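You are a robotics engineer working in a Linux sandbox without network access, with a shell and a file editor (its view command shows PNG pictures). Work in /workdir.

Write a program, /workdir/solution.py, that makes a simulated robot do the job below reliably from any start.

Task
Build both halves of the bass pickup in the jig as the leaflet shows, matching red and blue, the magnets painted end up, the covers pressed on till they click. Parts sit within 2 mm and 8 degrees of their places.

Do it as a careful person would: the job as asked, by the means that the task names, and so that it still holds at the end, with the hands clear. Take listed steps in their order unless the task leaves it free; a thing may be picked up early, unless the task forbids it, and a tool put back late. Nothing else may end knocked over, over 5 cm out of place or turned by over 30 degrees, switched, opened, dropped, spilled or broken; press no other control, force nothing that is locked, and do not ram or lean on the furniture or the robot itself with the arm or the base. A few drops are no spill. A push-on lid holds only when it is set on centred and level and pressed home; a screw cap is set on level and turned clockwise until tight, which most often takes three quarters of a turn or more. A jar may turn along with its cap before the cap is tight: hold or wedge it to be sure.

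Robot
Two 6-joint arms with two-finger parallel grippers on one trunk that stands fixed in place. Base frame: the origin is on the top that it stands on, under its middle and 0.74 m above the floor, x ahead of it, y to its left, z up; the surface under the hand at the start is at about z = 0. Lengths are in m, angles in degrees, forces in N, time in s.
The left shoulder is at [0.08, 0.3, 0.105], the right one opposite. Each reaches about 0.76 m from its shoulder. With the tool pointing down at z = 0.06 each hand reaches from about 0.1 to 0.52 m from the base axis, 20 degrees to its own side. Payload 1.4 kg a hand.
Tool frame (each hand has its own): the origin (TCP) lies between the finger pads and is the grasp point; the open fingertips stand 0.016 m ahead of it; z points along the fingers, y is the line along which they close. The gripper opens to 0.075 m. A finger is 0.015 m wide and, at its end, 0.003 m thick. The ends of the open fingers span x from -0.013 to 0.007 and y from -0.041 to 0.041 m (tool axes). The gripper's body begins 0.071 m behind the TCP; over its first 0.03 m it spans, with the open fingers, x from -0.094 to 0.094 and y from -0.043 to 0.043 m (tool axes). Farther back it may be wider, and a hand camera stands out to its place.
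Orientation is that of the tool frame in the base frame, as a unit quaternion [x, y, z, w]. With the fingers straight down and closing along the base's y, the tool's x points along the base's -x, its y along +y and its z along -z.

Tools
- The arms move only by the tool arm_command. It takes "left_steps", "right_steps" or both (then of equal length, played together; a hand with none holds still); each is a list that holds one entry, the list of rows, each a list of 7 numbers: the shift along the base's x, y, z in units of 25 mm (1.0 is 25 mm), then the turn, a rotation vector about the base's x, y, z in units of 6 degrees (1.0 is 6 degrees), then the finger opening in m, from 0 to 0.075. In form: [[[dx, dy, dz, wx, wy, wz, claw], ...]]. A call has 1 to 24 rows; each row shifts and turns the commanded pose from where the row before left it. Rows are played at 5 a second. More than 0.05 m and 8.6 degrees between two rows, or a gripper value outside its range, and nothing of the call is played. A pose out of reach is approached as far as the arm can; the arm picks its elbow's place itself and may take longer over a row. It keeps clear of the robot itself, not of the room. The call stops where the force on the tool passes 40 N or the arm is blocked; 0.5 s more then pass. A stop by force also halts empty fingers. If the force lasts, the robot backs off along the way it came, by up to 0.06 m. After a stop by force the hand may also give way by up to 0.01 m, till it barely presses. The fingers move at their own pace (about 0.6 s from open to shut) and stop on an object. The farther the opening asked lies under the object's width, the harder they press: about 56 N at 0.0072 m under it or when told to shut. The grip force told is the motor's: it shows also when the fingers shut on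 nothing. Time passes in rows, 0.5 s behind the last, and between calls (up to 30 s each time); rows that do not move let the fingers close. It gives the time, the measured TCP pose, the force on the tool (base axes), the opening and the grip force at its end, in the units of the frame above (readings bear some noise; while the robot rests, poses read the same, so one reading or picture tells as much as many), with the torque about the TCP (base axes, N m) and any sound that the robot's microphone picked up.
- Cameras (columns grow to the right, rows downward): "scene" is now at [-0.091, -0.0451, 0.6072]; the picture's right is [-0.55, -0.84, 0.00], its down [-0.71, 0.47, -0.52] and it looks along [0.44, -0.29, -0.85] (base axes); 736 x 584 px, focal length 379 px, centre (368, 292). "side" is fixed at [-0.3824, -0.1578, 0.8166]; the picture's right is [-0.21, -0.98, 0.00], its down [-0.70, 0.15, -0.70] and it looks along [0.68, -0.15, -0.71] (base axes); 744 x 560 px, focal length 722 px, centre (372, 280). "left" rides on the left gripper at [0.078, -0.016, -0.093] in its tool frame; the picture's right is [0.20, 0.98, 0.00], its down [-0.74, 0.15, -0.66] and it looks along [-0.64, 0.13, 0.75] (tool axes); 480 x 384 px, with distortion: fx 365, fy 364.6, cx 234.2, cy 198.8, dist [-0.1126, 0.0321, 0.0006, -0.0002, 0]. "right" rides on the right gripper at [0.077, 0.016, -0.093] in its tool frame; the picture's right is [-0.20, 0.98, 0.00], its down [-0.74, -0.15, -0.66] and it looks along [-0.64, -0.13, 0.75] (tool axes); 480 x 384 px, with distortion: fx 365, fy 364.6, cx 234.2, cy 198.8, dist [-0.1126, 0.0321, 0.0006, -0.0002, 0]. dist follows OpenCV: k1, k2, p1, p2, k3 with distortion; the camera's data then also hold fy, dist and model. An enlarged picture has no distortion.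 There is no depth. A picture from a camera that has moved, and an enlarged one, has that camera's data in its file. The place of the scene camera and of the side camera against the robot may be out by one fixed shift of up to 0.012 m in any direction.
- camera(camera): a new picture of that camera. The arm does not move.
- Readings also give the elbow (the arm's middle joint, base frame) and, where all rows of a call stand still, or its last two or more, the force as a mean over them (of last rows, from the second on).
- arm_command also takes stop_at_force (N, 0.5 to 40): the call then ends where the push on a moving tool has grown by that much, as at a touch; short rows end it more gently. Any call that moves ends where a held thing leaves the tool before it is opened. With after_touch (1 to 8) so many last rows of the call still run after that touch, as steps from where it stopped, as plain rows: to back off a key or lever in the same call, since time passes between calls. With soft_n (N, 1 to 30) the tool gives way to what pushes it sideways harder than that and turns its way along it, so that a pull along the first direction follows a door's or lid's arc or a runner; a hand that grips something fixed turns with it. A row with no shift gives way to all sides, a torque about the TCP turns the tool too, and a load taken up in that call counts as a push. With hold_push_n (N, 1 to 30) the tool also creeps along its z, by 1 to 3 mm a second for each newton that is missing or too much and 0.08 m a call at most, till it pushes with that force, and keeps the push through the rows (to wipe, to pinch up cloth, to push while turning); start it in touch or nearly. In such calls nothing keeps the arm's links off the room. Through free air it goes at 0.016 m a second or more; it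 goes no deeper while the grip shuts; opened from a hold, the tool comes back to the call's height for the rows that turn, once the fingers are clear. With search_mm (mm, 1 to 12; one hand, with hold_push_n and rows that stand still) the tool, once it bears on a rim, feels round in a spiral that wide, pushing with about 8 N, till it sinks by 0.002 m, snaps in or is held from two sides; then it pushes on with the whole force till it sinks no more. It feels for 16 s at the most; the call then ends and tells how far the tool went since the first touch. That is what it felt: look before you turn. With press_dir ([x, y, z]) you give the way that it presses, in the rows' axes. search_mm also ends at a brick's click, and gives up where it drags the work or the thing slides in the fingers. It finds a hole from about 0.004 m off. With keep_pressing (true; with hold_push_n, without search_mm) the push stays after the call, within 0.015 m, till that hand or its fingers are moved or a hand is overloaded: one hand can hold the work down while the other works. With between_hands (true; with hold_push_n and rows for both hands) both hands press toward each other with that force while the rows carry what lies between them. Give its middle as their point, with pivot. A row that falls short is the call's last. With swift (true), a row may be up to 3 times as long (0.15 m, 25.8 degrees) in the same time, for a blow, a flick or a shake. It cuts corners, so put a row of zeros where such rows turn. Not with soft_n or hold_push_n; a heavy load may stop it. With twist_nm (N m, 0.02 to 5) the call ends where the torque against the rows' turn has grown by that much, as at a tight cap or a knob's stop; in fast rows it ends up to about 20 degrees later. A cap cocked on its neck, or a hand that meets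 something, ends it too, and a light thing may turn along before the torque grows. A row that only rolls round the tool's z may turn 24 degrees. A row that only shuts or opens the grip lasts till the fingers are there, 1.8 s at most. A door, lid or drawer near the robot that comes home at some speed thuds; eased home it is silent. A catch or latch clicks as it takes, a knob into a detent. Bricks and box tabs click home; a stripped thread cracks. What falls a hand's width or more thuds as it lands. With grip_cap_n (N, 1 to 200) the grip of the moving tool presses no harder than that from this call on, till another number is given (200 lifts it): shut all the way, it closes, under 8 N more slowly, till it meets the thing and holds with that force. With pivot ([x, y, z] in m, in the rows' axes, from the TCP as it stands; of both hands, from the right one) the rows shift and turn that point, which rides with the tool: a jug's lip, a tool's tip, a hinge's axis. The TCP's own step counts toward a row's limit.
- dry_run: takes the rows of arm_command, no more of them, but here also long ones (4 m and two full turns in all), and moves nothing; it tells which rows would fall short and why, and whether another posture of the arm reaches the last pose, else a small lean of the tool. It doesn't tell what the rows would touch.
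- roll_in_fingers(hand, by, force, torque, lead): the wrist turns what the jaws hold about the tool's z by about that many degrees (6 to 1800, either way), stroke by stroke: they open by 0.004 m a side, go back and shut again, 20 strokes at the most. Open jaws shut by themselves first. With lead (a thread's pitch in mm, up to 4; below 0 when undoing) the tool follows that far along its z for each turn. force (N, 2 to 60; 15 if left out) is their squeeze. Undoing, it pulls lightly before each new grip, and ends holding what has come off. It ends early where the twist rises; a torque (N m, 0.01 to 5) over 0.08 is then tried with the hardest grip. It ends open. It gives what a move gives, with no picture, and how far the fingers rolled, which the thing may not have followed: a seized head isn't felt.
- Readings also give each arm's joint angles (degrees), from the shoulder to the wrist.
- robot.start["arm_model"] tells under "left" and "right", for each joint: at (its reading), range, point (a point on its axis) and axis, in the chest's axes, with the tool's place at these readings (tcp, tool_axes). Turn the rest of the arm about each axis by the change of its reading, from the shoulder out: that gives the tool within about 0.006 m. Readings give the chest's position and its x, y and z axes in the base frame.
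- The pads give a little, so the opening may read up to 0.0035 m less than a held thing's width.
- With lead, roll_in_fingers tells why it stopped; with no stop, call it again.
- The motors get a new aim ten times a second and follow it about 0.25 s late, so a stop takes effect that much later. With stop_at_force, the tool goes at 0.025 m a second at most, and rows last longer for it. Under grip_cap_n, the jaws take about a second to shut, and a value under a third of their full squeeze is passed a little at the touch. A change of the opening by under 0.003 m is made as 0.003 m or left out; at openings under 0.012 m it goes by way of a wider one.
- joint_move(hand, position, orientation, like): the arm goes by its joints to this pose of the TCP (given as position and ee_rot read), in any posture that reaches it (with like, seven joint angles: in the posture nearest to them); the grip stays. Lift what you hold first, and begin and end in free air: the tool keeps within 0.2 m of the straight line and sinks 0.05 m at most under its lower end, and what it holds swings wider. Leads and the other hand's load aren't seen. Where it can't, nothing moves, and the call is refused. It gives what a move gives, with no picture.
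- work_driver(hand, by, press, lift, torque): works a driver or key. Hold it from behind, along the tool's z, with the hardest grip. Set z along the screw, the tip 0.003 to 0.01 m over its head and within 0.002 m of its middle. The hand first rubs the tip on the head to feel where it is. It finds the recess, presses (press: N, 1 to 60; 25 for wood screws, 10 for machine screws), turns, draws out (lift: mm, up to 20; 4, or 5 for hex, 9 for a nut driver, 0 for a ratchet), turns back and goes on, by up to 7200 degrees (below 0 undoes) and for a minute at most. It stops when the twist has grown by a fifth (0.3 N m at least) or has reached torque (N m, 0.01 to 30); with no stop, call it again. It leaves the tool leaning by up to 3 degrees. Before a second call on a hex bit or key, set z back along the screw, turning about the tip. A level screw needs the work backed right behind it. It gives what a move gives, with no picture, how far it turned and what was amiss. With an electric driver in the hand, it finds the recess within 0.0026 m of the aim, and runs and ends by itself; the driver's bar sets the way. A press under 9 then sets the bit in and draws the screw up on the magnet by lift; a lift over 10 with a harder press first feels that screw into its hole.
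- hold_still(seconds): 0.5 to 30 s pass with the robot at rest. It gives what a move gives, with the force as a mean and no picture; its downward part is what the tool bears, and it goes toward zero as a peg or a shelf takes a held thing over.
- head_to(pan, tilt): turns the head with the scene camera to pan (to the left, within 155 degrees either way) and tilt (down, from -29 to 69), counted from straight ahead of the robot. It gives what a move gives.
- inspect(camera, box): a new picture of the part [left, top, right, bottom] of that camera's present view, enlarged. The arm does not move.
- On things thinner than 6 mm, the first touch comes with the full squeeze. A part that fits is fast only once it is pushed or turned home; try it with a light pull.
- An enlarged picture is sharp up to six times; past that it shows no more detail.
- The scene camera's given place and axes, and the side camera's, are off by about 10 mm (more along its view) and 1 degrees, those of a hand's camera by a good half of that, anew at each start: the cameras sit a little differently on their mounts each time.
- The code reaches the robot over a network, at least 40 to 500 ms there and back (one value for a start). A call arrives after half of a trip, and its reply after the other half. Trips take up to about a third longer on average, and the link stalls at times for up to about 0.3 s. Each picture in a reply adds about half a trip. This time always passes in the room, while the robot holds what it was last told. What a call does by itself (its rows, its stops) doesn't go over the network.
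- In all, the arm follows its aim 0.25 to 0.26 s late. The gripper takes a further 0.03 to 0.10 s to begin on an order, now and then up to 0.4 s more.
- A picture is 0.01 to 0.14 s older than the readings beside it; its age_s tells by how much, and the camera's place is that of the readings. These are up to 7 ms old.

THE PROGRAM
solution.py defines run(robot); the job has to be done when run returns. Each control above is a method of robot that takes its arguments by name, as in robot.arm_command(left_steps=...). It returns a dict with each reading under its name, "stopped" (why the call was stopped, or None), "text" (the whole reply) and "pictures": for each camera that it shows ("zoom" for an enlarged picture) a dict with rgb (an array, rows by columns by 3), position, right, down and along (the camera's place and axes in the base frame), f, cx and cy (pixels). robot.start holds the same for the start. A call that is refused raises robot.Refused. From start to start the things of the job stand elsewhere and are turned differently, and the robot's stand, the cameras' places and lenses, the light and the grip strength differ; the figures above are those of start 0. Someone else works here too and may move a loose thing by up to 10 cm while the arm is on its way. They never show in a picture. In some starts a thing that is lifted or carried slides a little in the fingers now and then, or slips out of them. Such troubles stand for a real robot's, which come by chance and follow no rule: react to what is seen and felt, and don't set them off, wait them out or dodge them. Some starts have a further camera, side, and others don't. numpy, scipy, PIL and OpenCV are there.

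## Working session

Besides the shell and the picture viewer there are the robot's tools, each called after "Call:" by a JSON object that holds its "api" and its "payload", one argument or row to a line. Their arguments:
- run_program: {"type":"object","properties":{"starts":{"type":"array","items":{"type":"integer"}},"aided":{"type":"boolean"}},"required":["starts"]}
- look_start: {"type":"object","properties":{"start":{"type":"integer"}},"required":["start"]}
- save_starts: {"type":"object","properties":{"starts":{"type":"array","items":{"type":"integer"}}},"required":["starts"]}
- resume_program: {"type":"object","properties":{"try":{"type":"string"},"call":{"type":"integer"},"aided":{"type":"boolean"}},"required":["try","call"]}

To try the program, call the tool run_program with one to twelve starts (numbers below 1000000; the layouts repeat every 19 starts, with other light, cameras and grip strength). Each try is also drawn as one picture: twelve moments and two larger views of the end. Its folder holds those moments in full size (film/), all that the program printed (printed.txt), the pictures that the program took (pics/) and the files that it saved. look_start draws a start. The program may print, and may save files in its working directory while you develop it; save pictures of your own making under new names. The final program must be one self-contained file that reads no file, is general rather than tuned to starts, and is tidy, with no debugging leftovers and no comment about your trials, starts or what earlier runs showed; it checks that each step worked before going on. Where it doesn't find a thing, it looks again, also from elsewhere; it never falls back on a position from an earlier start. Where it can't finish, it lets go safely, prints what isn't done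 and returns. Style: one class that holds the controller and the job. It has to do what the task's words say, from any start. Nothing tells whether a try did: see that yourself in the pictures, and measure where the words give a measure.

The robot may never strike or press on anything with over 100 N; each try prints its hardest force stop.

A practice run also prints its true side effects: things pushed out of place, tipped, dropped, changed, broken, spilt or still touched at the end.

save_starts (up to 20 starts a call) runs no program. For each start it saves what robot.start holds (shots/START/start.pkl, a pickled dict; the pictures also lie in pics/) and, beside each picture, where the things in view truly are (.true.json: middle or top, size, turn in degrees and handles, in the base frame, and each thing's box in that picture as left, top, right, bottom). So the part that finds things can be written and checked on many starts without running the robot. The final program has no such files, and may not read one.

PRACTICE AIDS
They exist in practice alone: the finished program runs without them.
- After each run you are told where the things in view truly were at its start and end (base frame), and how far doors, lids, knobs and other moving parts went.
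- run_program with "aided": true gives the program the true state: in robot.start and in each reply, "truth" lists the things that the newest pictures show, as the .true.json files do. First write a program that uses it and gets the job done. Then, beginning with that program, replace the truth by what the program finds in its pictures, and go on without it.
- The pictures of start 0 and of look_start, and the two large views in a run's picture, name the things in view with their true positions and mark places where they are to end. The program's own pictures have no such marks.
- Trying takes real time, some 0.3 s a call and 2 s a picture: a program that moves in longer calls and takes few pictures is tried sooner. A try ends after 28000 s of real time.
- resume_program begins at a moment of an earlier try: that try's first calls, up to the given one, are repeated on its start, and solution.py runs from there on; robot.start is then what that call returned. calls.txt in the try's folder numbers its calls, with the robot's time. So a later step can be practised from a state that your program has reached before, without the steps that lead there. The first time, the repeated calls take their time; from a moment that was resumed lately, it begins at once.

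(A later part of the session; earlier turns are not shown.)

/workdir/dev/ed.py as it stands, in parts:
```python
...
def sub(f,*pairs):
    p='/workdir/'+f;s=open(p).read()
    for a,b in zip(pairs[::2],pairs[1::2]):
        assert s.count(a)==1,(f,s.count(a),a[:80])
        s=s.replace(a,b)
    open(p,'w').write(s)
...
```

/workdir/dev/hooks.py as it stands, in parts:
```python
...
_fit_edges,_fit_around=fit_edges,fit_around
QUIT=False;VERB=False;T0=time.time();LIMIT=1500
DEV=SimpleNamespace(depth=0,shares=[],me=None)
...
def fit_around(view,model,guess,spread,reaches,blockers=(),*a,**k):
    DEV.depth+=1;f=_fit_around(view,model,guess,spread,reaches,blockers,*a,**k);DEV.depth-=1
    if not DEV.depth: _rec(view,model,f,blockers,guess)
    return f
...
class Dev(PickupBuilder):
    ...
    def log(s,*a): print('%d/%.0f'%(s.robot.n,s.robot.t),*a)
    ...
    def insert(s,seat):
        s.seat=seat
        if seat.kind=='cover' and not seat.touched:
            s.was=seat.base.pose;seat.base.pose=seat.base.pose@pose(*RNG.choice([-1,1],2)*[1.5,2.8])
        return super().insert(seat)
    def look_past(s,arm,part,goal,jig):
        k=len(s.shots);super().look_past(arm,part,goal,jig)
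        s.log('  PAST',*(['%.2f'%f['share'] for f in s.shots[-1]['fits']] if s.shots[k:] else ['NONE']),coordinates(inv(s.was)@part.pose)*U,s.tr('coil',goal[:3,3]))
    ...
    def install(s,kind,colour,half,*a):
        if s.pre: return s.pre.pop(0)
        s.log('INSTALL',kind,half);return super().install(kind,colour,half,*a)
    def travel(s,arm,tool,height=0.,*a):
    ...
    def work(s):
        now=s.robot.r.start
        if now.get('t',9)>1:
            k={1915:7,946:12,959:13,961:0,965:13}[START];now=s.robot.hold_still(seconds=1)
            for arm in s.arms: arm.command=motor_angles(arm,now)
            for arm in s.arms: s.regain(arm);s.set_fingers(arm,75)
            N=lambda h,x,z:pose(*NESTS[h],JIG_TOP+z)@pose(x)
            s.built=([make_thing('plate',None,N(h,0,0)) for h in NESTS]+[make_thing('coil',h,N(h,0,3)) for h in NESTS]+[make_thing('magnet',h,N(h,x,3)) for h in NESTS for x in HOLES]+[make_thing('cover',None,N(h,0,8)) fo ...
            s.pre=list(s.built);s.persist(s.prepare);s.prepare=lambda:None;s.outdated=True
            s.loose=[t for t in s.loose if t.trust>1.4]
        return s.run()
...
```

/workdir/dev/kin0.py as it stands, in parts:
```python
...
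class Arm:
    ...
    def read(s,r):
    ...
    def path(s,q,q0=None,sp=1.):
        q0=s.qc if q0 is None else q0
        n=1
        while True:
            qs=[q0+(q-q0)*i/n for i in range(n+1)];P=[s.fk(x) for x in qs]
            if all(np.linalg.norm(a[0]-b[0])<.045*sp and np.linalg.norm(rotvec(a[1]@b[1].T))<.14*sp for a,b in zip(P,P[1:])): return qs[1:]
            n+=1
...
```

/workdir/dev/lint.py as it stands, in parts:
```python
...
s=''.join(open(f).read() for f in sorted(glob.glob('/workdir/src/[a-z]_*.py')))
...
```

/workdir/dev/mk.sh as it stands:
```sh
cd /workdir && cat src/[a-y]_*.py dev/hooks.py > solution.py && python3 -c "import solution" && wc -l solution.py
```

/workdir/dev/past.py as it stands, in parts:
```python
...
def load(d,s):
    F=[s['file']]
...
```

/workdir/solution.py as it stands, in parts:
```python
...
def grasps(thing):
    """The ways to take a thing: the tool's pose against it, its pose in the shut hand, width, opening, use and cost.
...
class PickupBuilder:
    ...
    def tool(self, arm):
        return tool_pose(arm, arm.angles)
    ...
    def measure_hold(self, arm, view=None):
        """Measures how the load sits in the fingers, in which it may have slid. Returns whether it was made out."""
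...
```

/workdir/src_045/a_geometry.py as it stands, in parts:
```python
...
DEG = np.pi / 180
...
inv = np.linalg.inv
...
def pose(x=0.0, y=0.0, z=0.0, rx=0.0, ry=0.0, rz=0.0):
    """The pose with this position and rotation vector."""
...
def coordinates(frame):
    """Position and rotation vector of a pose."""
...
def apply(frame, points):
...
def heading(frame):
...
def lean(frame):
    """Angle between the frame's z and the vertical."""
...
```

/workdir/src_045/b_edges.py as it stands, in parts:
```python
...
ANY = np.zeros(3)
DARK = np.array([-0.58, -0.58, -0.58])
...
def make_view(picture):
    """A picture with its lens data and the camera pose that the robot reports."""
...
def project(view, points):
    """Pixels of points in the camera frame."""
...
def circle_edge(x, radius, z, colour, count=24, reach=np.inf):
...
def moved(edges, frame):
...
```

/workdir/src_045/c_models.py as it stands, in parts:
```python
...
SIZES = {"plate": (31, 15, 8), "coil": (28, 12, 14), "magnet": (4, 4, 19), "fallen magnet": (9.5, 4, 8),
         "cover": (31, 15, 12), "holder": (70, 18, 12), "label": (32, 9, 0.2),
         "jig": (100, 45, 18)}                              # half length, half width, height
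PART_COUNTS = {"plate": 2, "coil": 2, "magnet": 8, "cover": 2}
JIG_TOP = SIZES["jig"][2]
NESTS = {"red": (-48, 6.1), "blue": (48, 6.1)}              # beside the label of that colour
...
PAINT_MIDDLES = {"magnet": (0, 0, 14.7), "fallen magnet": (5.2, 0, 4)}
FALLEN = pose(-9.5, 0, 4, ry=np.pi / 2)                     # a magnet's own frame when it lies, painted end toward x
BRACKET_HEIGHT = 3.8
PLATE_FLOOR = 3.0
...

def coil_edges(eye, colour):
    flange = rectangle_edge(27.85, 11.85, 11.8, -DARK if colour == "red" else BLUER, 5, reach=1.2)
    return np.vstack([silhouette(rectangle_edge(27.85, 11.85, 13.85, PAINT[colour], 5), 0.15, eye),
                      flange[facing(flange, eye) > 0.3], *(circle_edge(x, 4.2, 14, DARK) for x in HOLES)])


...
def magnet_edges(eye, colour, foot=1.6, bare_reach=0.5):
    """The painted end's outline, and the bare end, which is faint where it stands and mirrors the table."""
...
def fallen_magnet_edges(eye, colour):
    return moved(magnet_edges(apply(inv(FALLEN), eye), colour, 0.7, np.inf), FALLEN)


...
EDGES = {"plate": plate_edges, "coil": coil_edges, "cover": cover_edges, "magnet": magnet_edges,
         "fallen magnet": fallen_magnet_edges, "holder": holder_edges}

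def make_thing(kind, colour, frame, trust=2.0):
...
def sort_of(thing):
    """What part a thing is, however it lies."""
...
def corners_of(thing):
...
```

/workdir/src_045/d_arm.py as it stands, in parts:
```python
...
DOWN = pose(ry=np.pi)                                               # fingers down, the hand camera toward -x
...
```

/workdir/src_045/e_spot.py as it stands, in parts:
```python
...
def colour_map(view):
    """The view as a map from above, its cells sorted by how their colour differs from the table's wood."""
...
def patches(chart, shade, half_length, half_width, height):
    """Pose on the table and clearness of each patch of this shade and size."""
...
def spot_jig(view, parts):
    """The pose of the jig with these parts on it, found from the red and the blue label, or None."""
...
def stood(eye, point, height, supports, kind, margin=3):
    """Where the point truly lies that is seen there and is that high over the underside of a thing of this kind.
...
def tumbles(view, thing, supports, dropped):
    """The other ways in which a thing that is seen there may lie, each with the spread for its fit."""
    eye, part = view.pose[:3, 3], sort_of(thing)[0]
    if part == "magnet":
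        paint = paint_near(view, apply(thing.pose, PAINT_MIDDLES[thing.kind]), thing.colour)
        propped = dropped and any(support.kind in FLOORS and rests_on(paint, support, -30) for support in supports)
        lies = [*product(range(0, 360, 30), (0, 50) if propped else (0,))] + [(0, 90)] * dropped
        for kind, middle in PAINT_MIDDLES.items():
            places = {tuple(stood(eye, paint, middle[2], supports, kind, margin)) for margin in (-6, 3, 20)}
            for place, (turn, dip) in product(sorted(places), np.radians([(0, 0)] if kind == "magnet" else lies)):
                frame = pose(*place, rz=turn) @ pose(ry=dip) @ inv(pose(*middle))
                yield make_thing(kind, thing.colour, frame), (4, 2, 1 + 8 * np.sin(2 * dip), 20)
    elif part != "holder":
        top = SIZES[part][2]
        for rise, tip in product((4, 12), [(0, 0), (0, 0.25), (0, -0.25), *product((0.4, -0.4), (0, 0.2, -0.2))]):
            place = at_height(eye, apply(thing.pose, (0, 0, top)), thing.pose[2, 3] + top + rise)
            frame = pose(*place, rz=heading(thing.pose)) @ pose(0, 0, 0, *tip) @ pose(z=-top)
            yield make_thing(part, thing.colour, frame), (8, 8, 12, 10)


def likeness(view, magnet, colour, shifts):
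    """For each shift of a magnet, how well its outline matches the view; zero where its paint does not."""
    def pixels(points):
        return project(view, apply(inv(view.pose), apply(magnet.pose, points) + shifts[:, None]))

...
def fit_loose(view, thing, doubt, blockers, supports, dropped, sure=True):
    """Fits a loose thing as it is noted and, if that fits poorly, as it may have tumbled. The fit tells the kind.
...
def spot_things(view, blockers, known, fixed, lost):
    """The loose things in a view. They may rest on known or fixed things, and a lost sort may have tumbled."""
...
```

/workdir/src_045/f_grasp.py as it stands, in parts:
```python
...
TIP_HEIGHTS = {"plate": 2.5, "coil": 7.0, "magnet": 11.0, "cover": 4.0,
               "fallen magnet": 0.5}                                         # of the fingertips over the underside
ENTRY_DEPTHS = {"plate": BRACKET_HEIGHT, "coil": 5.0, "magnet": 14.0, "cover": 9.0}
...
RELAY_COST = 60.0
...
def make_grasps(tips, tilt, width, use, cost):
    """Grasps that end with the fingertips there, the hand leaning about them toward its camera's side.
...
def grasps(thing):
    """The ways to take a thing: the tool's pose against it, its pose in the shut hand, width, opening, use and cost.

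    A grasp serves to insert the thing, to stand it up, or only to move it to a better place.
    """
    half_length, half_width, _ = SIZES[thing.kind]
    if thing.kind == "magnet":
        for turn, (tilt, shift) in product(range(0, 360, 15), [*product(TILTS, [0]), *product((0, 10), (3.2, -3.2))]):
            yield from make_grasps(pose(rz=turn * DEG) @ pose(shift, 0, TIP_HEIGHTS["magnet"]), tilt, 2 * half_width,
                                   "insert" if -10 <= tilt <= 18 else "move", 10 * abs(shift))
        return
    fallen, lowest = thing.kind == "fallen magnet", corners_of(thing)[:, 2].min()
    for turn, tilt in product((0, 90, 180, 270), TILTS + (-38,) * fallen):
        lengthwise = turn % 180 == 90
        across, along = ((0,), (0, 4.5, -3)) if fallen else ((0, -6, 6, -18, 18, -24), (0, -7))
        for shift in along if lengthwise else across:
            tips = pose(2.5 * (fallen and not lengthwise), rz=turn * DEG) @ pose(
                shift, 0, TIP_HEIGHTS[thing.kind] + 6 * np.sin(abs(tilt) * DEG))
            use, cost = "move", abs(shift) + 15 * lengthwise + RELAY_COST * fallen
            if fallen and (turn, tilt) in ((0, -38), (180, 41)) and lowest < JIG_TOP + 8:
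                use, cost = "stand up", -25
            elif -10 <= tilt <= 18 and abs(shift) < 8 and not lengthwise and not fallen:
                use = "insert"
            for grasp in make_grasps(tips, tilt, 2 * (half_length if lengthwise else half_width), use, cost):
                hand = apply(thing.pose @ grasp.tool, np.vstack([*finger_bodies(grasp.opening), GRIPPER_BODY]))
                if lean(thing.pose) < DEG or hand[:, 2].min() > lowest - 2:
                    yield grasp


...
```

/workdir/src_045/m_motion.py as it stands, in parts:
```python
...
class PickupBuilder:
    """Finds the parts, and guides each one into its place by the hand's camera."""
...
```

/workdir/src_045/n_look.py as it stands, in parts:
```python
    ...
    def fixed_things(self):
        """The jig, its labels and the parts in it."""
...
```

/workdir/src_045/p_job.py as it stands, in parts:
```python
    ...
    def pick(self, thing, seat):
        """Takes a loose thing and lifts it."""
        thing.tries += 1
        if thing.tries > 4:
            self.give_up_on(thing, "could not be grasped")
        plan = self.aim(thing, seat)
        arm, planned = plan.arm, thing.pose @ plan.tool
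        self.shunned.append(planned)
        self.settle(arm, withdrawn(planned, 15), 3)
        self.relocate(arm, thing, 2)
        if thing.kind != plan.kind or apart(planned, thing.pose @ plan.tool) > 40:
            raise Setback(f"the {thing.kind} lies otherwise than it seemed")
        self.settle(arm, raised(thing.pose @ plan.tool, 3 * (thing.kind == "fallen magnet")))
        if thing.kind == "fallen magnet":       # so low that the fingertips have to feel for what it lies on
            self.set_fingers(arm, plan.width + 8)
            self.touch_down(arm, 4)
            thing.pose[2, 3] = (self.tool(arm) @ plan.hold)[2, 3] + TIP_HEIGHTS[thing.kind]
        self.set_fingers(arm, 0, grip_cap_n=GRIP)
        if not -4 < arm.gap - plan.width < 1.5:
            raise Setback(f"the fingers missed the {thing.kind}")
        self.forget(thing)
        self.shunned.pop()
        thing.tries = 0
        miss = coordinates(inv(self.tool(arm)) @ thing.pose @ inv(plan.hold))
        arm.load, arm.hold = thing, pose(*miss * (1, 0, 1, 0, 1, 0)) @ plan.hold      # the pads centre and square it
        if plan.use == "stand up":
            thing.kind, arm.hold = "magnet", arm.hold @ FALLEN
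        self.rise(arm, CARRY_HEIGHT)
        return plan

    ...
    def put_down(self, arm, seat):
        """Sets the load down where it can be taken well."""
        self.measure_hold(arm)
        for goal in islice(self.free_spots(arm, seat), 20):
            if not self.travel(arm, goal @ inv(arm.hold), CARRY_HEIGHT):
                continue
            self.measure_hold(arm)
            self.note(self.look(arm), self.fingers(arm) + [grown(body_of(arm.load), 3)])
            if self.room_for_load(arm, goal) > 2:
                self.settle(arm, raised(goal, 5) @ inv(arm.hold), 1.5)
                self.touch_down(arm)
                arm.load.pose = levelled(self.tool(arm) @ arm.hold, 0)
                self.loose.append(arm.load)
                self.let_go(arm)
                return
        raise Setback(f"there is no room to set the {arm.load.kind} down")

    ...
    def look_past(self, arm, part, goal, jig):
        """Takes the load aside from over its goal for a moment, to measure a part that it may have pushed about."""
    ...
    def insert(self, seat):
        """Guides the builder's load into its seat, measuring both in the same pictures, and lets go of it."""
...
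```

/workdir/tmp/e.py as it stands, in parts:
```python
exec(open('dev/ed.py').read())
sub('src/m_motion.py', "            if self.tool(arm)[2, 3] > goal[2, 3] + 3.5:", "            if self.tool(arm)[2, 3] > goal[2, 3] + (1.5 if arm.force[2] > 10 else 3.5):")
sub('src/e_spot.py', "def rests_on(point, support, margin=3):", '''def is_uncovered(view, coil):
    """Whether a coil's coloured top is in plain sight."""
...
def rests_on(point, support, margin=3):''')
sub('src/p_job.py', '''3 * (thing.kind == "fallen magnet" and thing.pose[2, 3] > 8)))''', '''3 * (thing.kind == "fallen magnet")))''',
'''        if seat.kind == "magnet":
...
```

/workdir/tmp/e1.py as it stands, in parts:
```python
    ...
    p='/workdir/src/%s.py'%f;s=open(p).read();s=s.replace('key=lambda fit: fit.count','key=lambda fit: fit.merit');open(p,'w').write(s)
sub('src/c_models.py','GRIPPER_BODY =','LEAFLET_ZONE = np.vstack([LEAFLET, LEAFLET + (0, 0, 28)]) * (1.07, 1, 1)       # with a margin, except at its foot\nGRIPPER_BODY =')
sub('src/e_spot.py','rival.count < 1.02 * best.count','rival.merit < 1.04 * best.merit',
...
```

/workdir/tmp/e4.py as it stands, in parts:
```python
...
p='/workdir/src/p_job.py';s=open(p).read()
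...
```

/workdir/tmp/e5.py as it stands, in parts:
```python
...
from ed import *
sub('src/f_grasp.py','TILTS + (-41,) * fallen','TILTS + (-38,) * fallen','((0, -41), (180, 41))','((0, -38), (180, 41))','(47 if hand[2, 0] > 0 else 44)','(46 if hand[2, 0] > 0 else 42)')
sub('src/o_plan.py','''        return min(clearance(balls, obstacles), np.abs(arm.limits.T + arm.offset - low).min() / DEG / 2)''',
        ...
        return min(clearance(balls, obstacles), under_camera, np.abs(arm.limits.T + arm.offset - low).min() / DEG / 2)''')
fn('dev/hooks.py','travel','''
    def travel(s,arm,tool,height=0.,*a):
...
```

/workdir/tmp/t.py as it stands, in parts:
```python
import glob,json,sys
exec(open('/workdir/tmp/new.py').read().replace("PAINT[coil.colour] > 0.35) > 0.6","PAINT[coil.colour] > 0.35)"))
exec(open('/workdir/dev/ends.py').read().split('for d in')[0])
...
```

```bash
cd /workdir && python3 - <<'E'
exec(open('dev/ed.py').read())
sub('src/c_models.py','''         "cover": (31, 15, 12), "holder": (70, 18, 12), "label": (32, 9, 0.2),
''','''         "fallen coil": (28, 7, 24), "cover": (31, 15, 12), "holder": (70, 18, 12), "label": (32, 9, 0.2),
''','''FALLEN = pose(-9.5, 0, 4, ry=np.pi / 2)                     # a magnet's own frame when it lies, painted end toward x
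''','''FALLEN = {"magnet": pose(-9.5, 0, 4, ry=np.pi / 2),         # a part's own frame when it lies: painted end toward x,
          "coil": pose(0, 7, 12, rx=np.pi / 2)}             # or on a long side
''','''    return moved(magnet_edges(apply(inv(FALLEN), eye), colour, 0.7, np.inf), FALLEN)
''','''    return moved(magnet_edges(apply(inv(FALLEN["magnet"]), eye), colour, 0.7, np.inf), FALLEN["magnet"])


def fallen_coil_edges(eye, colour):
    frame = pose(rz=np.pi * (eye[1] > 0)) @ FALLEN["coil"]      # both faces look alike
    return moved(coil_edges(apply(inv(frame), eye), colour), frame)
''','''"fallen magnet": fallen_magnet_edges, ''','''"fallen magnet": fallen_magnet_edges, "fallen coil": fallen_coil_edges, ''')
sub('src/e_spot.py','''            yield make_thing(part, thing.colour, frame), (8, 8, 12, 10)
''','''            yield make_thing(part, thing.colour, frame), (8, 8, 12, 10)
    if part == "coil" and dropped:
        place = stood(eye, corners_of(thing).mean(axis=0), 12, supports, "fallen coil")
        for shift in (-10, -5, 0, 5, 10):
            frame = pose(*place, rz=heading(thing.pose)) @ pose(0, shift, -12)
            yield make_thing("fallen coil", thing.colour, frame), (8, 3, 3, 10)
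''')
sub('src/f_grasp.py','''               "fallen magnet": 0.5}                                         #''','''               "fallen magnet": 0.5, "fallen coil": 10.0}                    #''',
'''    fallen, lowest = thing.kind == "fallen magnet"''','''    if thing.kind == "fallen coil":     # by its ends, so that the camera sees a face
        for turn, tilt in product((90, 270), (0, 10, 18, 27, 41)):
            yield from make_grasps(pose(z=TIP_HEIGHTS[thing.kind], rz=turn * DEG), tilt, 2 * half_length,
                                   *(("stand up", -25) if tilt == 41 else ("move", RELAY_COST)))
        return
    fallen, lowest = thing.kind == "fallen magnet"''')
sub('src/p_job.py','''        if plan.use == "stand up":
            thing.kind, arm.hold = "magnet", arm.hold @ FALLEN
''','''        if plan.use == "stand up":              # the face on the hand's side becomes the top
            thing.kind = sort_of(thing)[0]
            arm.hold = min((arm.hold @ pose(rz=turn) @ FALLEN[thing.kind] for turn in (0, np.pi)),
                           key=lambda hold: hold[2, 2])
''')
sub('dev/hooks.py',"k={1915:7,","k={1939:2,1915:7,","if seat.kind=='cover' and not seat.touched:","if 0:","    def look_past(s,","    def look_past_(s,",
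"        s.log('INSTALL',kind,half);","        if kind==UNTIL: raise RuntimeError('dev end')\n        s.log('INSTALL',kind,half);","QUIT=False;","UNTIL='magnet';QUIT=False;","LIMIT=1500","LIMIT=700")
E
grep -n "FALLEN" src/*.py | cut -c1-110; cat src/[a-z]_*.py > tmp/sol.py; python3 dev/lint.py; ls shots | tr '\n' ' ' | cut -c1-300; sed -n '120,136p' runs/045_start1939/calls.txt | cut -c1-120
cat > dev/side.py <<'E'
import sys,json,time;sys.path.insert(0,'/workdir/tmp')
from sol import *
np.set_printoptions(precision=1,suppress=True,linewidth=200)
D='/workdir/runs/045_start1939/pics/';J=pose(353.7,-169.8,rz=-45*DEG)
me=SimpleNamespace(jig=J,built=[make_thing('plate',None,pose(*NESTS[h],JIG_TOP)) for h in NESTS]);fixed=PickupBuilder.fixed_things(me)
for n in ('146_right','255_right','152_scene','171_side'):
    P=json.load(open(D+n+'.json'));P['rgb']=cv2.imread(D+n+'.png')[:,:,::-1].copy();v=make_view(P)
    if 'right' in n: seen=fit_around(v,jig_edges,J,[20,20,10,4,4,6],(10,6,4,3,2,1,1)).pose
    else: seen=spot_jig(v,me.built)
    if seen is None: continue
    v.pose=J@inv(seen)@v.pose;t=time.time()
    print(n,[(p[:2,3],round(float(s),2)) for p,s in patches(colour_map(v),'red',*SIZES['coil'])])
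    for th in spot_things(v,[],[],fixed,('coil','red')):
        if 'coil' in th.kind: print('   ',th.kind,th.colour,th.pose[:3,3],'%.0f lean %.0f trust %.2f'%(heading(th.pose)/DEG,lean(th.pose)/DEG,th.trust),'%.1fs'%(time.time()-t))
E
python3 dev/side.py
```

```text
src/c_models.py:16:FALLEN = {"magnet": pose(-9.5, 0, 4, ry=np.pi / 2),         # a part's own frame when it li
src/c_models.py:79:    return moved(magnet_edges(apply(inv(FALLEN["magnet"]), eye), colour, 0.7, np.inf), FALL
src/c_models.py:83:    frame = pose(rz=np.pi * (eye[1] > 0)) @ FALLEN["coil"]      # both faces look alike
src/p_job.py:62:            arm.hold = min((arm.hold @ pose(rz=turn) @ FALLEN[thing.kind] for turn in (0, np.p
unused local leaflet_edges eye
unused local measure goal
1950 lines; longest 120 ; over 125: 0
0 1 10 11 12 13 14 15 16 17 18 1915 2 3 4 5 6 7 8 9 946 959 961 965 
120 203.8 s arm_command
121 204.1 s camera
122 208.2 s inspect
123 211.4 s inspect
124 217.4 s arm_command
125 218.8 s head_to
126 219.1 s camera
127 219.6 s inspect
128 220.1 s inspect
129 220.5 s inspect
130 221.0 s inspect
131 221.4 s inspect
132 221.9 s inspect
133 222.3 s inspect
134 222.7 s inspect
135 223.2 s inspect
136 223.6 s inspect
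146_right [(array([284.8, -75.3]), 0.55), (array([ 296.7, -158.5]), 0.36)]
    fallen coil red [280.8 -69.2   2.5] 45 lean 0 trust 1.34 3.5s
255_right [(array([285.7, -73.5]), 0.6), (array([ 303.6, -162.6]), 0.38)]
    fallen coil red [280.7 -69.6   2.7] 45 lean 0 trust 1.38 3.0s
```

Call:
{"api": "save_starts", "payload": {
  "starts": [1939]
}}

```text
shots/1939: start.pkl, pics/000_scene.true.json, pics/000_right.true.json, pics/000_left.true.json, pics/000_side.true.json
```

```bash
cd /workdir && sh dev/mk.sh; sed -n '104,116p' runs/045_start1939/calls.txt | tr '\n' ';'
```

```text
2102 solution.py
104 168.2 s inspect;105 170.7 s arm_command;106 172.3 s arm_command;107 174.5 s arm_command;108 177.1 s arm_command;109 177.4 s dry_run;110 180.8 s arm_command;111 182.7 s hold_still;112 183.7 s joint_move;113 185.2 s arm_command;114 185.5 s dry_run;115 188.5 s arm_command;116 188.8 s camera;
```

Call:
{"api": "resume_program", "payload": {
  "try": "045_start1939",
  "call": 124,
  "aided": true
}}

```text
start 1939: the program ran to its end; ended at 452 s after 130 calls; force stops 0; side effects: none; picture: runs/047_start1939/film.png
truly, at the start (base frame, m): base plate middle [0.217, 0.123, 0.004], turned -44.0 degrees; red coil middle [0.249, -0.009, 0.007], turned 46.0 degrees; red magnet middle [0.149, 0.067, 0.009], turned -138.0 degrees; red magnet middle [0.19, 0.002, 0.009], turned 83.0 degrees; red magnet middle [0.306, -0.048, 0.009], turned -127.0 degrees; red magnet middle [0.437, -0.12, 0.009], turned -111.0 degrees; base plate middle [0.351, -0.012, 0.004], turned 42.0 degrees; blue coil middle [0.723, -0.222, 0.007], turned -165.0 degrees; blue magnet middle [0.451, -0.157, 0.009], turned -50.0 degrees; blue magnet middle [0.471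, -0.39, 0.015], turned -19.0 degrees; blue magnet middle [0.503, -0.401, 0.015], turned -19.0 degrees; blue magnet middle [0.601, -0.345, 0.009], turned 167.0 degrees; pickup cover middle [0.194, -0.209, 0.006], turned -98.0 degrees; pickup cover middle [0.546, -0.274, 0.006], turned 105.0 degrees; magnet holder middle [0.487, -0.396, 0.006], turned -19.0 degrees; pickup leaflet middle [0.565, 0.063, 0.133], turned -47.0 degrees
truly, at the end (base frame, m): base plate middle [0.392, -0.2, 0.022], turned 135.0 degrees; red coil middle [0.281, -0.068, 0.012], turned 44.0 degrees; red magnet middle [0.149, 0.067, 0.009], turned -138.0 degrees; red magnet middle [0.19, 0.002, 0.009], turned 83.0 degrees; red magnet middle [0.319, -0.022, 0.004], turned -148.0 degrees; red magnet middle [0.437, -0.12, 0.009], turned -111.0 degrees; base plate middle [0.324, -0.132, 0.022], turned -45.0 degrees; blue coil middle [0.723, -0.222, 0.007], turned -165.0 degrees; blue magnet middle [0.451, -0.157, 0.009], turned -50.0 degrees; blue magnet middle [0.471, -0.39, 0.015], turned -19.0 degrees; blue magnet middle [0.503, -0.401, 0.015], turned -19.0 degrees; blue magnet middle [0.601, -0.345, 0.009], turned 167.0 degrees; pickup cover middle [0.194, -0.209, 0.006], turned -98.0 degrees; pickup cover middle [0.546, -0.274, 0.006], turned 105.0 degrees; magnet holder middle [0.175, -0.045, 0.006], turned -45.0 degrees; pickup leaflet middle [0.565, 0.063, 0.133], turned -47.0 degrees
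```

```bash
cd /workdir && cp tmp/solution_045.py solution.py; grep -v "^ *$" runs/046_*/printed.txt | cut -c1-190 | head -50
```

```text
grep: runs/046_*/printed.txt: No such file or directory
```

```bash
cd /workdir && grep -v "^ *$" runs/047_*/printed.txt | cut -c1-260 | head -40
```

```text
7/227 SEARCH
25/229  found _hol(511,-397,0|1.6) _hol(197,-46,0|1.6) _cov(216,-210,0|1.8) _cov(570,-274,0|1.7) bcoi(748,-221,0|1.8) rmag(331,-19,0|1.6) rmag(213,1,0|1.8) rmag(171,67,0|1.9) rmag(460,-121,0|1.8) bmag(494,-390,6|1.8) bmag(526,-401,6|1.8) bmag(474,-157,0|1.8) b
29/253  cal right 1 0.94 [-2.1  0.1  0.1  1.  -0.4  2.1] [24.6  7.5  0.3] [ 79.5  16.  -96.2]
32/261  cal right 2 0.94 [-1.1  0.2  0.   0.5 -0.6  3.2] [23.4 -0.   0.4] [ 79.5  16.  -96.2]
32/261 INSTALL coil red
32/261 SEARCH
40/283  found rfal(304,-71,4|1.4)
43/297     off [-5.4 -5.7  7.5] park
47/302  cal left 1 0.91 [-0.1  0.2  0.2  0.   1.5 -0.4] [18.4 -5.9 -0.6] [ 73.5 -11.4 -86.7]
50/308  cal left 2 0.91 [-0.1  0.2  0.2  0.   1.5 -0.4] [18.9 -5.8 -0.8] [ 73.5 -11.4 -86.7]
52/312  hover fallen coil [304.4 -68.8   1.4] left STAND UP tilt 41 open 68 cost 5 q [ 63.   0. 122.  18. 101.  13.]
54/312   reloc 0.45 0.45 [ 0.  0.  0.  0.  0. -0.] fal z 1.4 true [281, -68, 0, 5] 44.0 90
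Setback: the fallen coil is not where it was
56/330 SEARCH
65/355  found rfal(304,-71,4|0.8)
68/368     off [-4.1 -4.9  6.5] park
128/431  found _hol(478,-385,0|1.2)
130/452     off [107.6  -2.9  73.6] travel
 "solution.py", line 1133, in move
    reply = self.play(arm, commands + [commands[-1]] + [commands[-1] - lag * EASING] * rests)
  File "solution.py", line 2045, in play
    r=super().play(arm,c,**k);s.moves and s.moves[-1]['plays'].append((c,arm.motors))
  File "solution.py", line 1102, in play
    reply = self.robot.arm_command(**{arm.name + "_steps": [[rows[i][0] for i in part]]}, **options)
  File "solution.py", line 1976, in call
    if time.time()-T0>LIMIT: raise RuntimeError('dev time limit')
                             ^^^^^^^^^^^^^^^^^^^^^^^^^^^^^^^^^^^^
RuntimeError: dev time limit
130/452 END built 2 real 432 cpu 112
```

```bash
cd /workdir; cat > dev/side2.py <<'E'
import sys,pickle,json,glob;sys.path.insert(0,'/workdir/tmp')
from sol import *
np.set_printoptions(precision=1,suppress=True,linewidth=200)
U=np.array([1,1,1,1/DEG,1/DEG,1/DEG]);d='runs/047_start1939'
S=pickle.load(open(d+'/shots.pkl','rb'))
F=[f for f in sorted(glob.glob(d+'/pics/*.png'),key=lambda f:int(f.split('/')[-1].split('_')[0])) if json.load(open(f[:-3]+'json'))['position'][2]<.5]
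for s,f in zip(S[::-1],F[::-1]): s['file']=f
s=[s for s in S if 'relocate' in s['tag']][0]
J=json.load(open(s['file'][:-3]+'json'));im=cv2.imread(s['file']);J['rgb']=im[:,:,::-1].copy();v=make_view(J);v.pose=s['cam']
g=s['fits'][0]['guess'];print(s['file'],'eye',apply(inv(g),v.pose[:3,3]),'lean',lean(v.pose@DOWN)/DEG,[round(f['share'],2) for f in s['fits']])
out=[]
for doubt in (5,9):
    f=fit_loose(v,make_thing('fallen coil','red',g),doubt,s['fingers'],[],True);print(doubt,f.kind,round(f.share,2),coordinates(inv(g)@f.pose)*U)
    a=cv2.resize(im,None,fx=1.3,fy=1.3)
    for P_,c in((g,(255,255,0)),(f.pose,(0,255,0))):
        P=apply(P_,fallen_coil_edges(apply(inv(P_),v.pose[:3,3]),'red')[:,:3])
        for p in project(v,apply(inv(v.pose),P)): cv2.circle(a,tuple(int(round(x*1.3)) for x in p),1,c,-1)
    out.append(a)
cv2.imwrite('tmp/a.png',np.hstack([cv2.resize(im,None,fx=1.3,fy=1.3),out[0]]))
E
python3 dev/side2.py
```

```text
runs/047_start1939/pics/211_zoom.png eye [-11.6 162.2  92.2] lean 80.85839084802133 [np.float64(0.45), np.float64(0.24), np.float64(0.45), np.float64(0.46), np.float64(0.25), np.float64(0.3), np.float64(0.15), np.float64(0.16), np.float64(0.25), np.float64(0.22), np.float64(0.14), np.float64(0.4), np.float64(0.37), np.float64(0.36), np.float64(0.23), np.float64(0.14), np.float64(0.16), np.float64(0.25), np.float64(0.12), np.float64(0.16), np.float64(0.34), np.float64(0.14), np.float64(0.16), np.float64(0.24), np.float64(0.45), np.float64(0.45), np.float64(0.45), np.float64(0.29), np.float64(0.45)]
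5 fallen coil 0.46 [-0.7 -0.1 -0.8  0.   0.   0.2]
9 fallen coil 0.46 [-0.7 -0.5 -1.   0.   0.   0.4]
```

View /workdir/tmp/a.png

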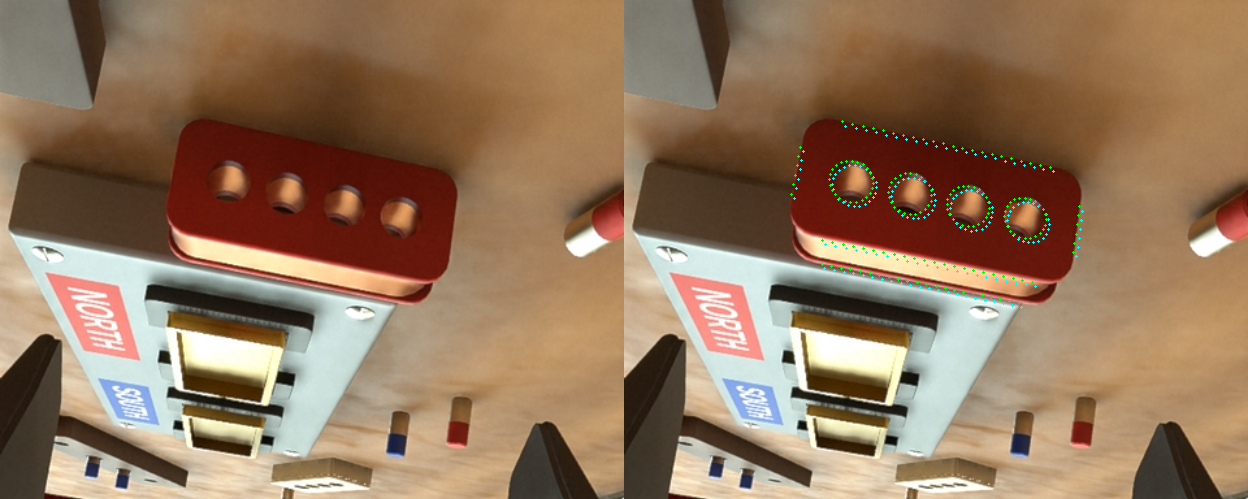

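```bash
cd /workdir && python3 - <<'E'
exec(open('dev/ed.py').read())
sub('src/c_models.py','def coil_edges(eye, colour):','def coil_edges(eye, colour, holes=DARK):','circle_edge(x, 4.2, 14, DARK)','circle_edge(x, 4.2, 14, holes)',
'moved(coil_edges(apply(inv(frame), eye), colour), frame)','moved(coil_edges(apply(inv(frame), eye), colour, ANY), frame)')
sub('dev/hooks.py',"if kind==UNTIL:","if (kind,half)==('coil','blue'):","LIMIT=700","LIMIT=500")
E
cat src/[a-z]_*.py > tmp/sol.py; python3 dev/side2.py | tail -2; python3 dev/side.py; sh dev/mk.sh
```

```text
5 fallen coil 0.77 [-0.7 -0.3 -0.9  0.   0.   0. ]
9 fallen coil 0.79 [-0.7 -0.2 -0.8  0.   0.  -0.1]
146_right [(array([284.8, -75.3]), 0.55), (array([ 296.7, -158.5]), 0.36)]
    fallen coil red [280.8 -69.2   2.5] 45 lean 0 trust 1.33 3.0s
255_right [(array([285.7, -73.5]), 0.6), (array([ 303.6, -162.6]), 0.38)]
    fallen coil red [280.7 -69.8   2.8] 45 lean 0 trust 1.37 3.1s
2102 solution.py
```

Call:
{"api": "resume_program", "payload": {
  "try": "045_start1939",
  "call": 124,
  "aided": true
}}

```text
start 1939: the program ran to its end; ended at 420 s after 110 calls; force stops 0; side effects: none; picture: runs/048_start1939/film.png
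truly, at the start (base frame, m): base plate middle [0.217, 0.123, 0.004], turned -44.0 degrees; red coil middle [0.249, -0.009, 0.007], turned 46.0 degrees; red magnet middle [0.149, 0.067, 0.009], turned -138.0 degrees; red magnet middle [0.19, 0.002, 0.009], turned 83.0 degrees; red magnet middle [0.306, -0.048, 0.009], turned -127.0 degrees; red magnet middle [0.437, -0.12, 0.009], turned -111.0 degrees; base plate middle [0.351, -0.012, 0.004], turned 42.0 degrees; blue coil middle [0.723, -0.222, 0.007], turned -165.0 degrees; blue magnet middle [0.451, -0.157, 0.009], turned -50.0 degrees; blue magnet middle [0.471, -0.39, 0.015], turned -19.0 degrees; blue magnet middle [0.503, -0.401, 0.015], turned -19.0 degrees; blue magnet middle [0.601, -0.345, 0.009], turned 167.0 degrees; pickup cover middle [0.194, -0.209, 0.006], turned -98.0 degrees; pickup cover middle [0.546, -0.274, 0.006], turned 105.0 degrees; magnet holder middle [0.487, -0.396, 0.006], turned -19.0 degrees; pickup leaflet middle [0.565, 0.063, 0.133], turned -47.0 degrees
truly, at the end (base frame, m): base plate middle [0.392, -0.2, 0.022], turned 135.0 degrees; red coil middle [0.323, -0.132, 0.028], turned 135.0 degrees; red magnet middle [0.149, 0.067, 0.009], turned -138.0 degrees; red magnet middle [0.19, 0.002, 0.009], turned 83.0 degrees; red magnet middle [0.319, -0.022, 0.004], turned -148.0 degrees; red magnet middle [0.437, -0.12, 0.009], turned -111.0 degrees; base plate middle [0.324, -0.132, 0.022], turned -45.0 degrees; blue coil middle [0.723, -0.222, 0.007], turned -165.0 degrees; blue magnet middle [0.451, -0.157, 0.009], turned -50.0 degrees; blue magnet middle [0.471, -0.39, 0.015], turned -19.0 degrees; blue magnet middle [0.503, -0.401, 0.015], turned -19.0 degrees;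 blue magnet middle [0.601, -0.345, 0.009], turned 167.0 degrees; pickup cover middle [0.194, -0.209, 0.006], turned -98.0 degrees; pickup cover middle [0.546, -0.274, 0.006], turned 105.0 degrees; magnet holder middle [0.175, -0.045, 0.006], turned -45.0 degrees; pickup leaflet middle [0.565, 0.063, 0.133], turned -47.0 degrees
```

```bash
cd /workdir && cp tmp/solution_045.py solution.py; d=$(ls -d runs/0* | tail -1); echo $d; grep -v "^ *$" $d/printed.txt | cut -c1-170 | sed -n 5,50p
```

```text
runs/048_start1939
32/260 INSTALL coil red
32/260 SEARCH
40/281  found rfal(304,-70,3|1.3)
43/295     off [-6.2 -6.   3.5] park
45/301     off [-2.5  5.  -5.8] travel
47/301  cal left 1 0.89 [-0.1  0.3  0.2  0.   1.3 -0.5] [18.9 -5.5 -0.7] [ 73.5 -11.4 -86.7]
50/306  cal left 2 0.89 [-0.1  0.2  0.2 -0.   1.4 -0.5] [18.8 -5.6 -0.8] [ 73.5 -11.4 -86.7]
52/311  hover fallen coil [303.9 -69.2   1.3] left STAND UP tilt 41 open 68 cost 5 q [ 63.   0. 122.  18. 101.  14.]
54/311   reloc 0.73 0.73 [-0.2  0.  -1.1  0.   0.   0.1] fal z 0.2 true [281, -68, 0, 5] 44.0 90
57/323   reloc 0.93 0.28 [-2.1 -0.1 -0.4  0.   0.  -0.4] fal z -0.2 true [281, -68, 0, 5] 44.0 90
63/334   hold 0.39 [-4.3 -3.6  6.8 -0.2  0.9  0.2] gap 55.1
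67/344   hold 0.73 [ 3.5  3.5 -6.1  0.  -0.1 -0.2] gap 55.1
72/354   touch 2 steps -2.2 F [1.8 0.9 4.5] lean 42 load 6.3
74/359  put down [261.1  -0.2   0. ]
78/372  hover coil [261.1  -0.2   0. ] right direct tilt 0 open 46 cost 0 q [52. 16. 98. 66. 88. 95.]
80/372   reloc 0.96 [-0.5 -0.5  3.6  0.   0.  -0.4] coi z 3.6 true [241, 2, 0, 0] 137.0 0
83/378   reloc 0.95 [ 0.1 -1.3 -0.5  0.   0.   0.1] coi z 3.0 true [241, 2, 0, 0] 137.0 0
92/393   hold 0.94 [ 0.7  0.2 -0.  -0.9  0.8 -0.1] gap 23.5
92/393    m 0.94 0.68 [ 2.6 -1.4 30.8  0.4  0.5  0.1] F [ 0.8  1.2 -0.4] true [325, -135, 51, 51] 135.0 0
94/397    m 0.95 0.82 [ 0.4  0.1  7.3 -1.6 -0.3  0.1] F [ 0.6  0.1 -0.3] true [325, -131, 28, 28] 135.0 1
100/404    m 0.94 0.84 [-0.2  1.4  6.6 -2.  -0.2  0.3] F [ 0.4 -0.6 -0.2] true [325, -130, 28, 28] 135.0 0
107/415    m 0.92 0.75 [ 0.1 -1.2 -0.5 -0.3 -0.1 -0.1] F [0.8 0.5 2.4] true [323, -132, 21, 21] 135.0 2
110/420   CHECK 0.63 0.93 0.96 [-1.5  0.1  2.2 -0.8  1.4  0.1] [-0.2 -1.1  0.   0.   0.  -0.2] true [323, -132, 21, 21] 135.0 0
~~~~~~~~~^^
  File "solution.py", line 2082, in work
    return s.run()
           ~~~~~^^
  File "solution.py", line 1935, in run
    self.build()
    ~~~~~~~~~~^^
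  File "solution.py", line 1914, in build
    coils = {half: self.install("coil", half, half, plates[half], pose(z=PLATE_FLOOR)) for half in NESTS}
                   ~~~~~~~~~~~~^^^^^^^^^^^^^^^^^^^^^^^^^^^^^^^^^^^^^^^^^^^^^^^^^^^^^^^
  File "solution.py", line 2062, in install
    if (kind,half)==('coil','blue'): raise RuntimeError('dev end')
                                     ^^^^^^^^^^^^^^^^^^^^^^^^^^^^^
RuntimeError: dev end
110/420 END built 3 real 323 cpu 49
```

```bash
cd /workdir && python3 - <<'E'
exec(open('dev/ed.py').read())
sub('src/p_job.py','''        """Sets the load down where it can be taken well."""
        self.measure_hold(arm)
''','''        """Sets the load down where it can be taken well."""
        if arm.load.kind != "coil" or lean(self.tool(arm) @ arm.hold) < 45 * DEG:   # else light falls into its holes
            self.measure_hold(arm)
''')
E
cat src/[a-z]_*.py > solution.py && python3 -c "import solution" && python3 dev/lint.py && cp solution.py tmp/solution_049.py && cp -r src src_049; grep -A3 "^def lean" solution.py; python3 - <<'E'
import sys;sys.path.insert(0,'/workdir')
from solution import *
for kind in ('fallen magnet','fallen coil'):
    part=kind.split()[1]
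    print(kind,{tuple(round(float((g.hold@pose(rz=t)@FALLEN[part])[2,2]),2) for t in (0,np.pi)) for g in grasps(make_thing(kind,'red',np.eye(4))) if g.use=='stand up'})
E
```

```text
unused local leaflet_edges eye
unused local measure goal
1951 lines; longest 120 ; over 125: 0
def lean(frame):
    """Angle between the frame's z and the vertical."""
    return np.arccos(np.clip(frame[2, 2], -1, 1))

fallen magnet {(-0.62, 0.62), (-0.66, 0.66)}
fallen coil {(0.66, -0.66), (-0.66, 0.66)}
```

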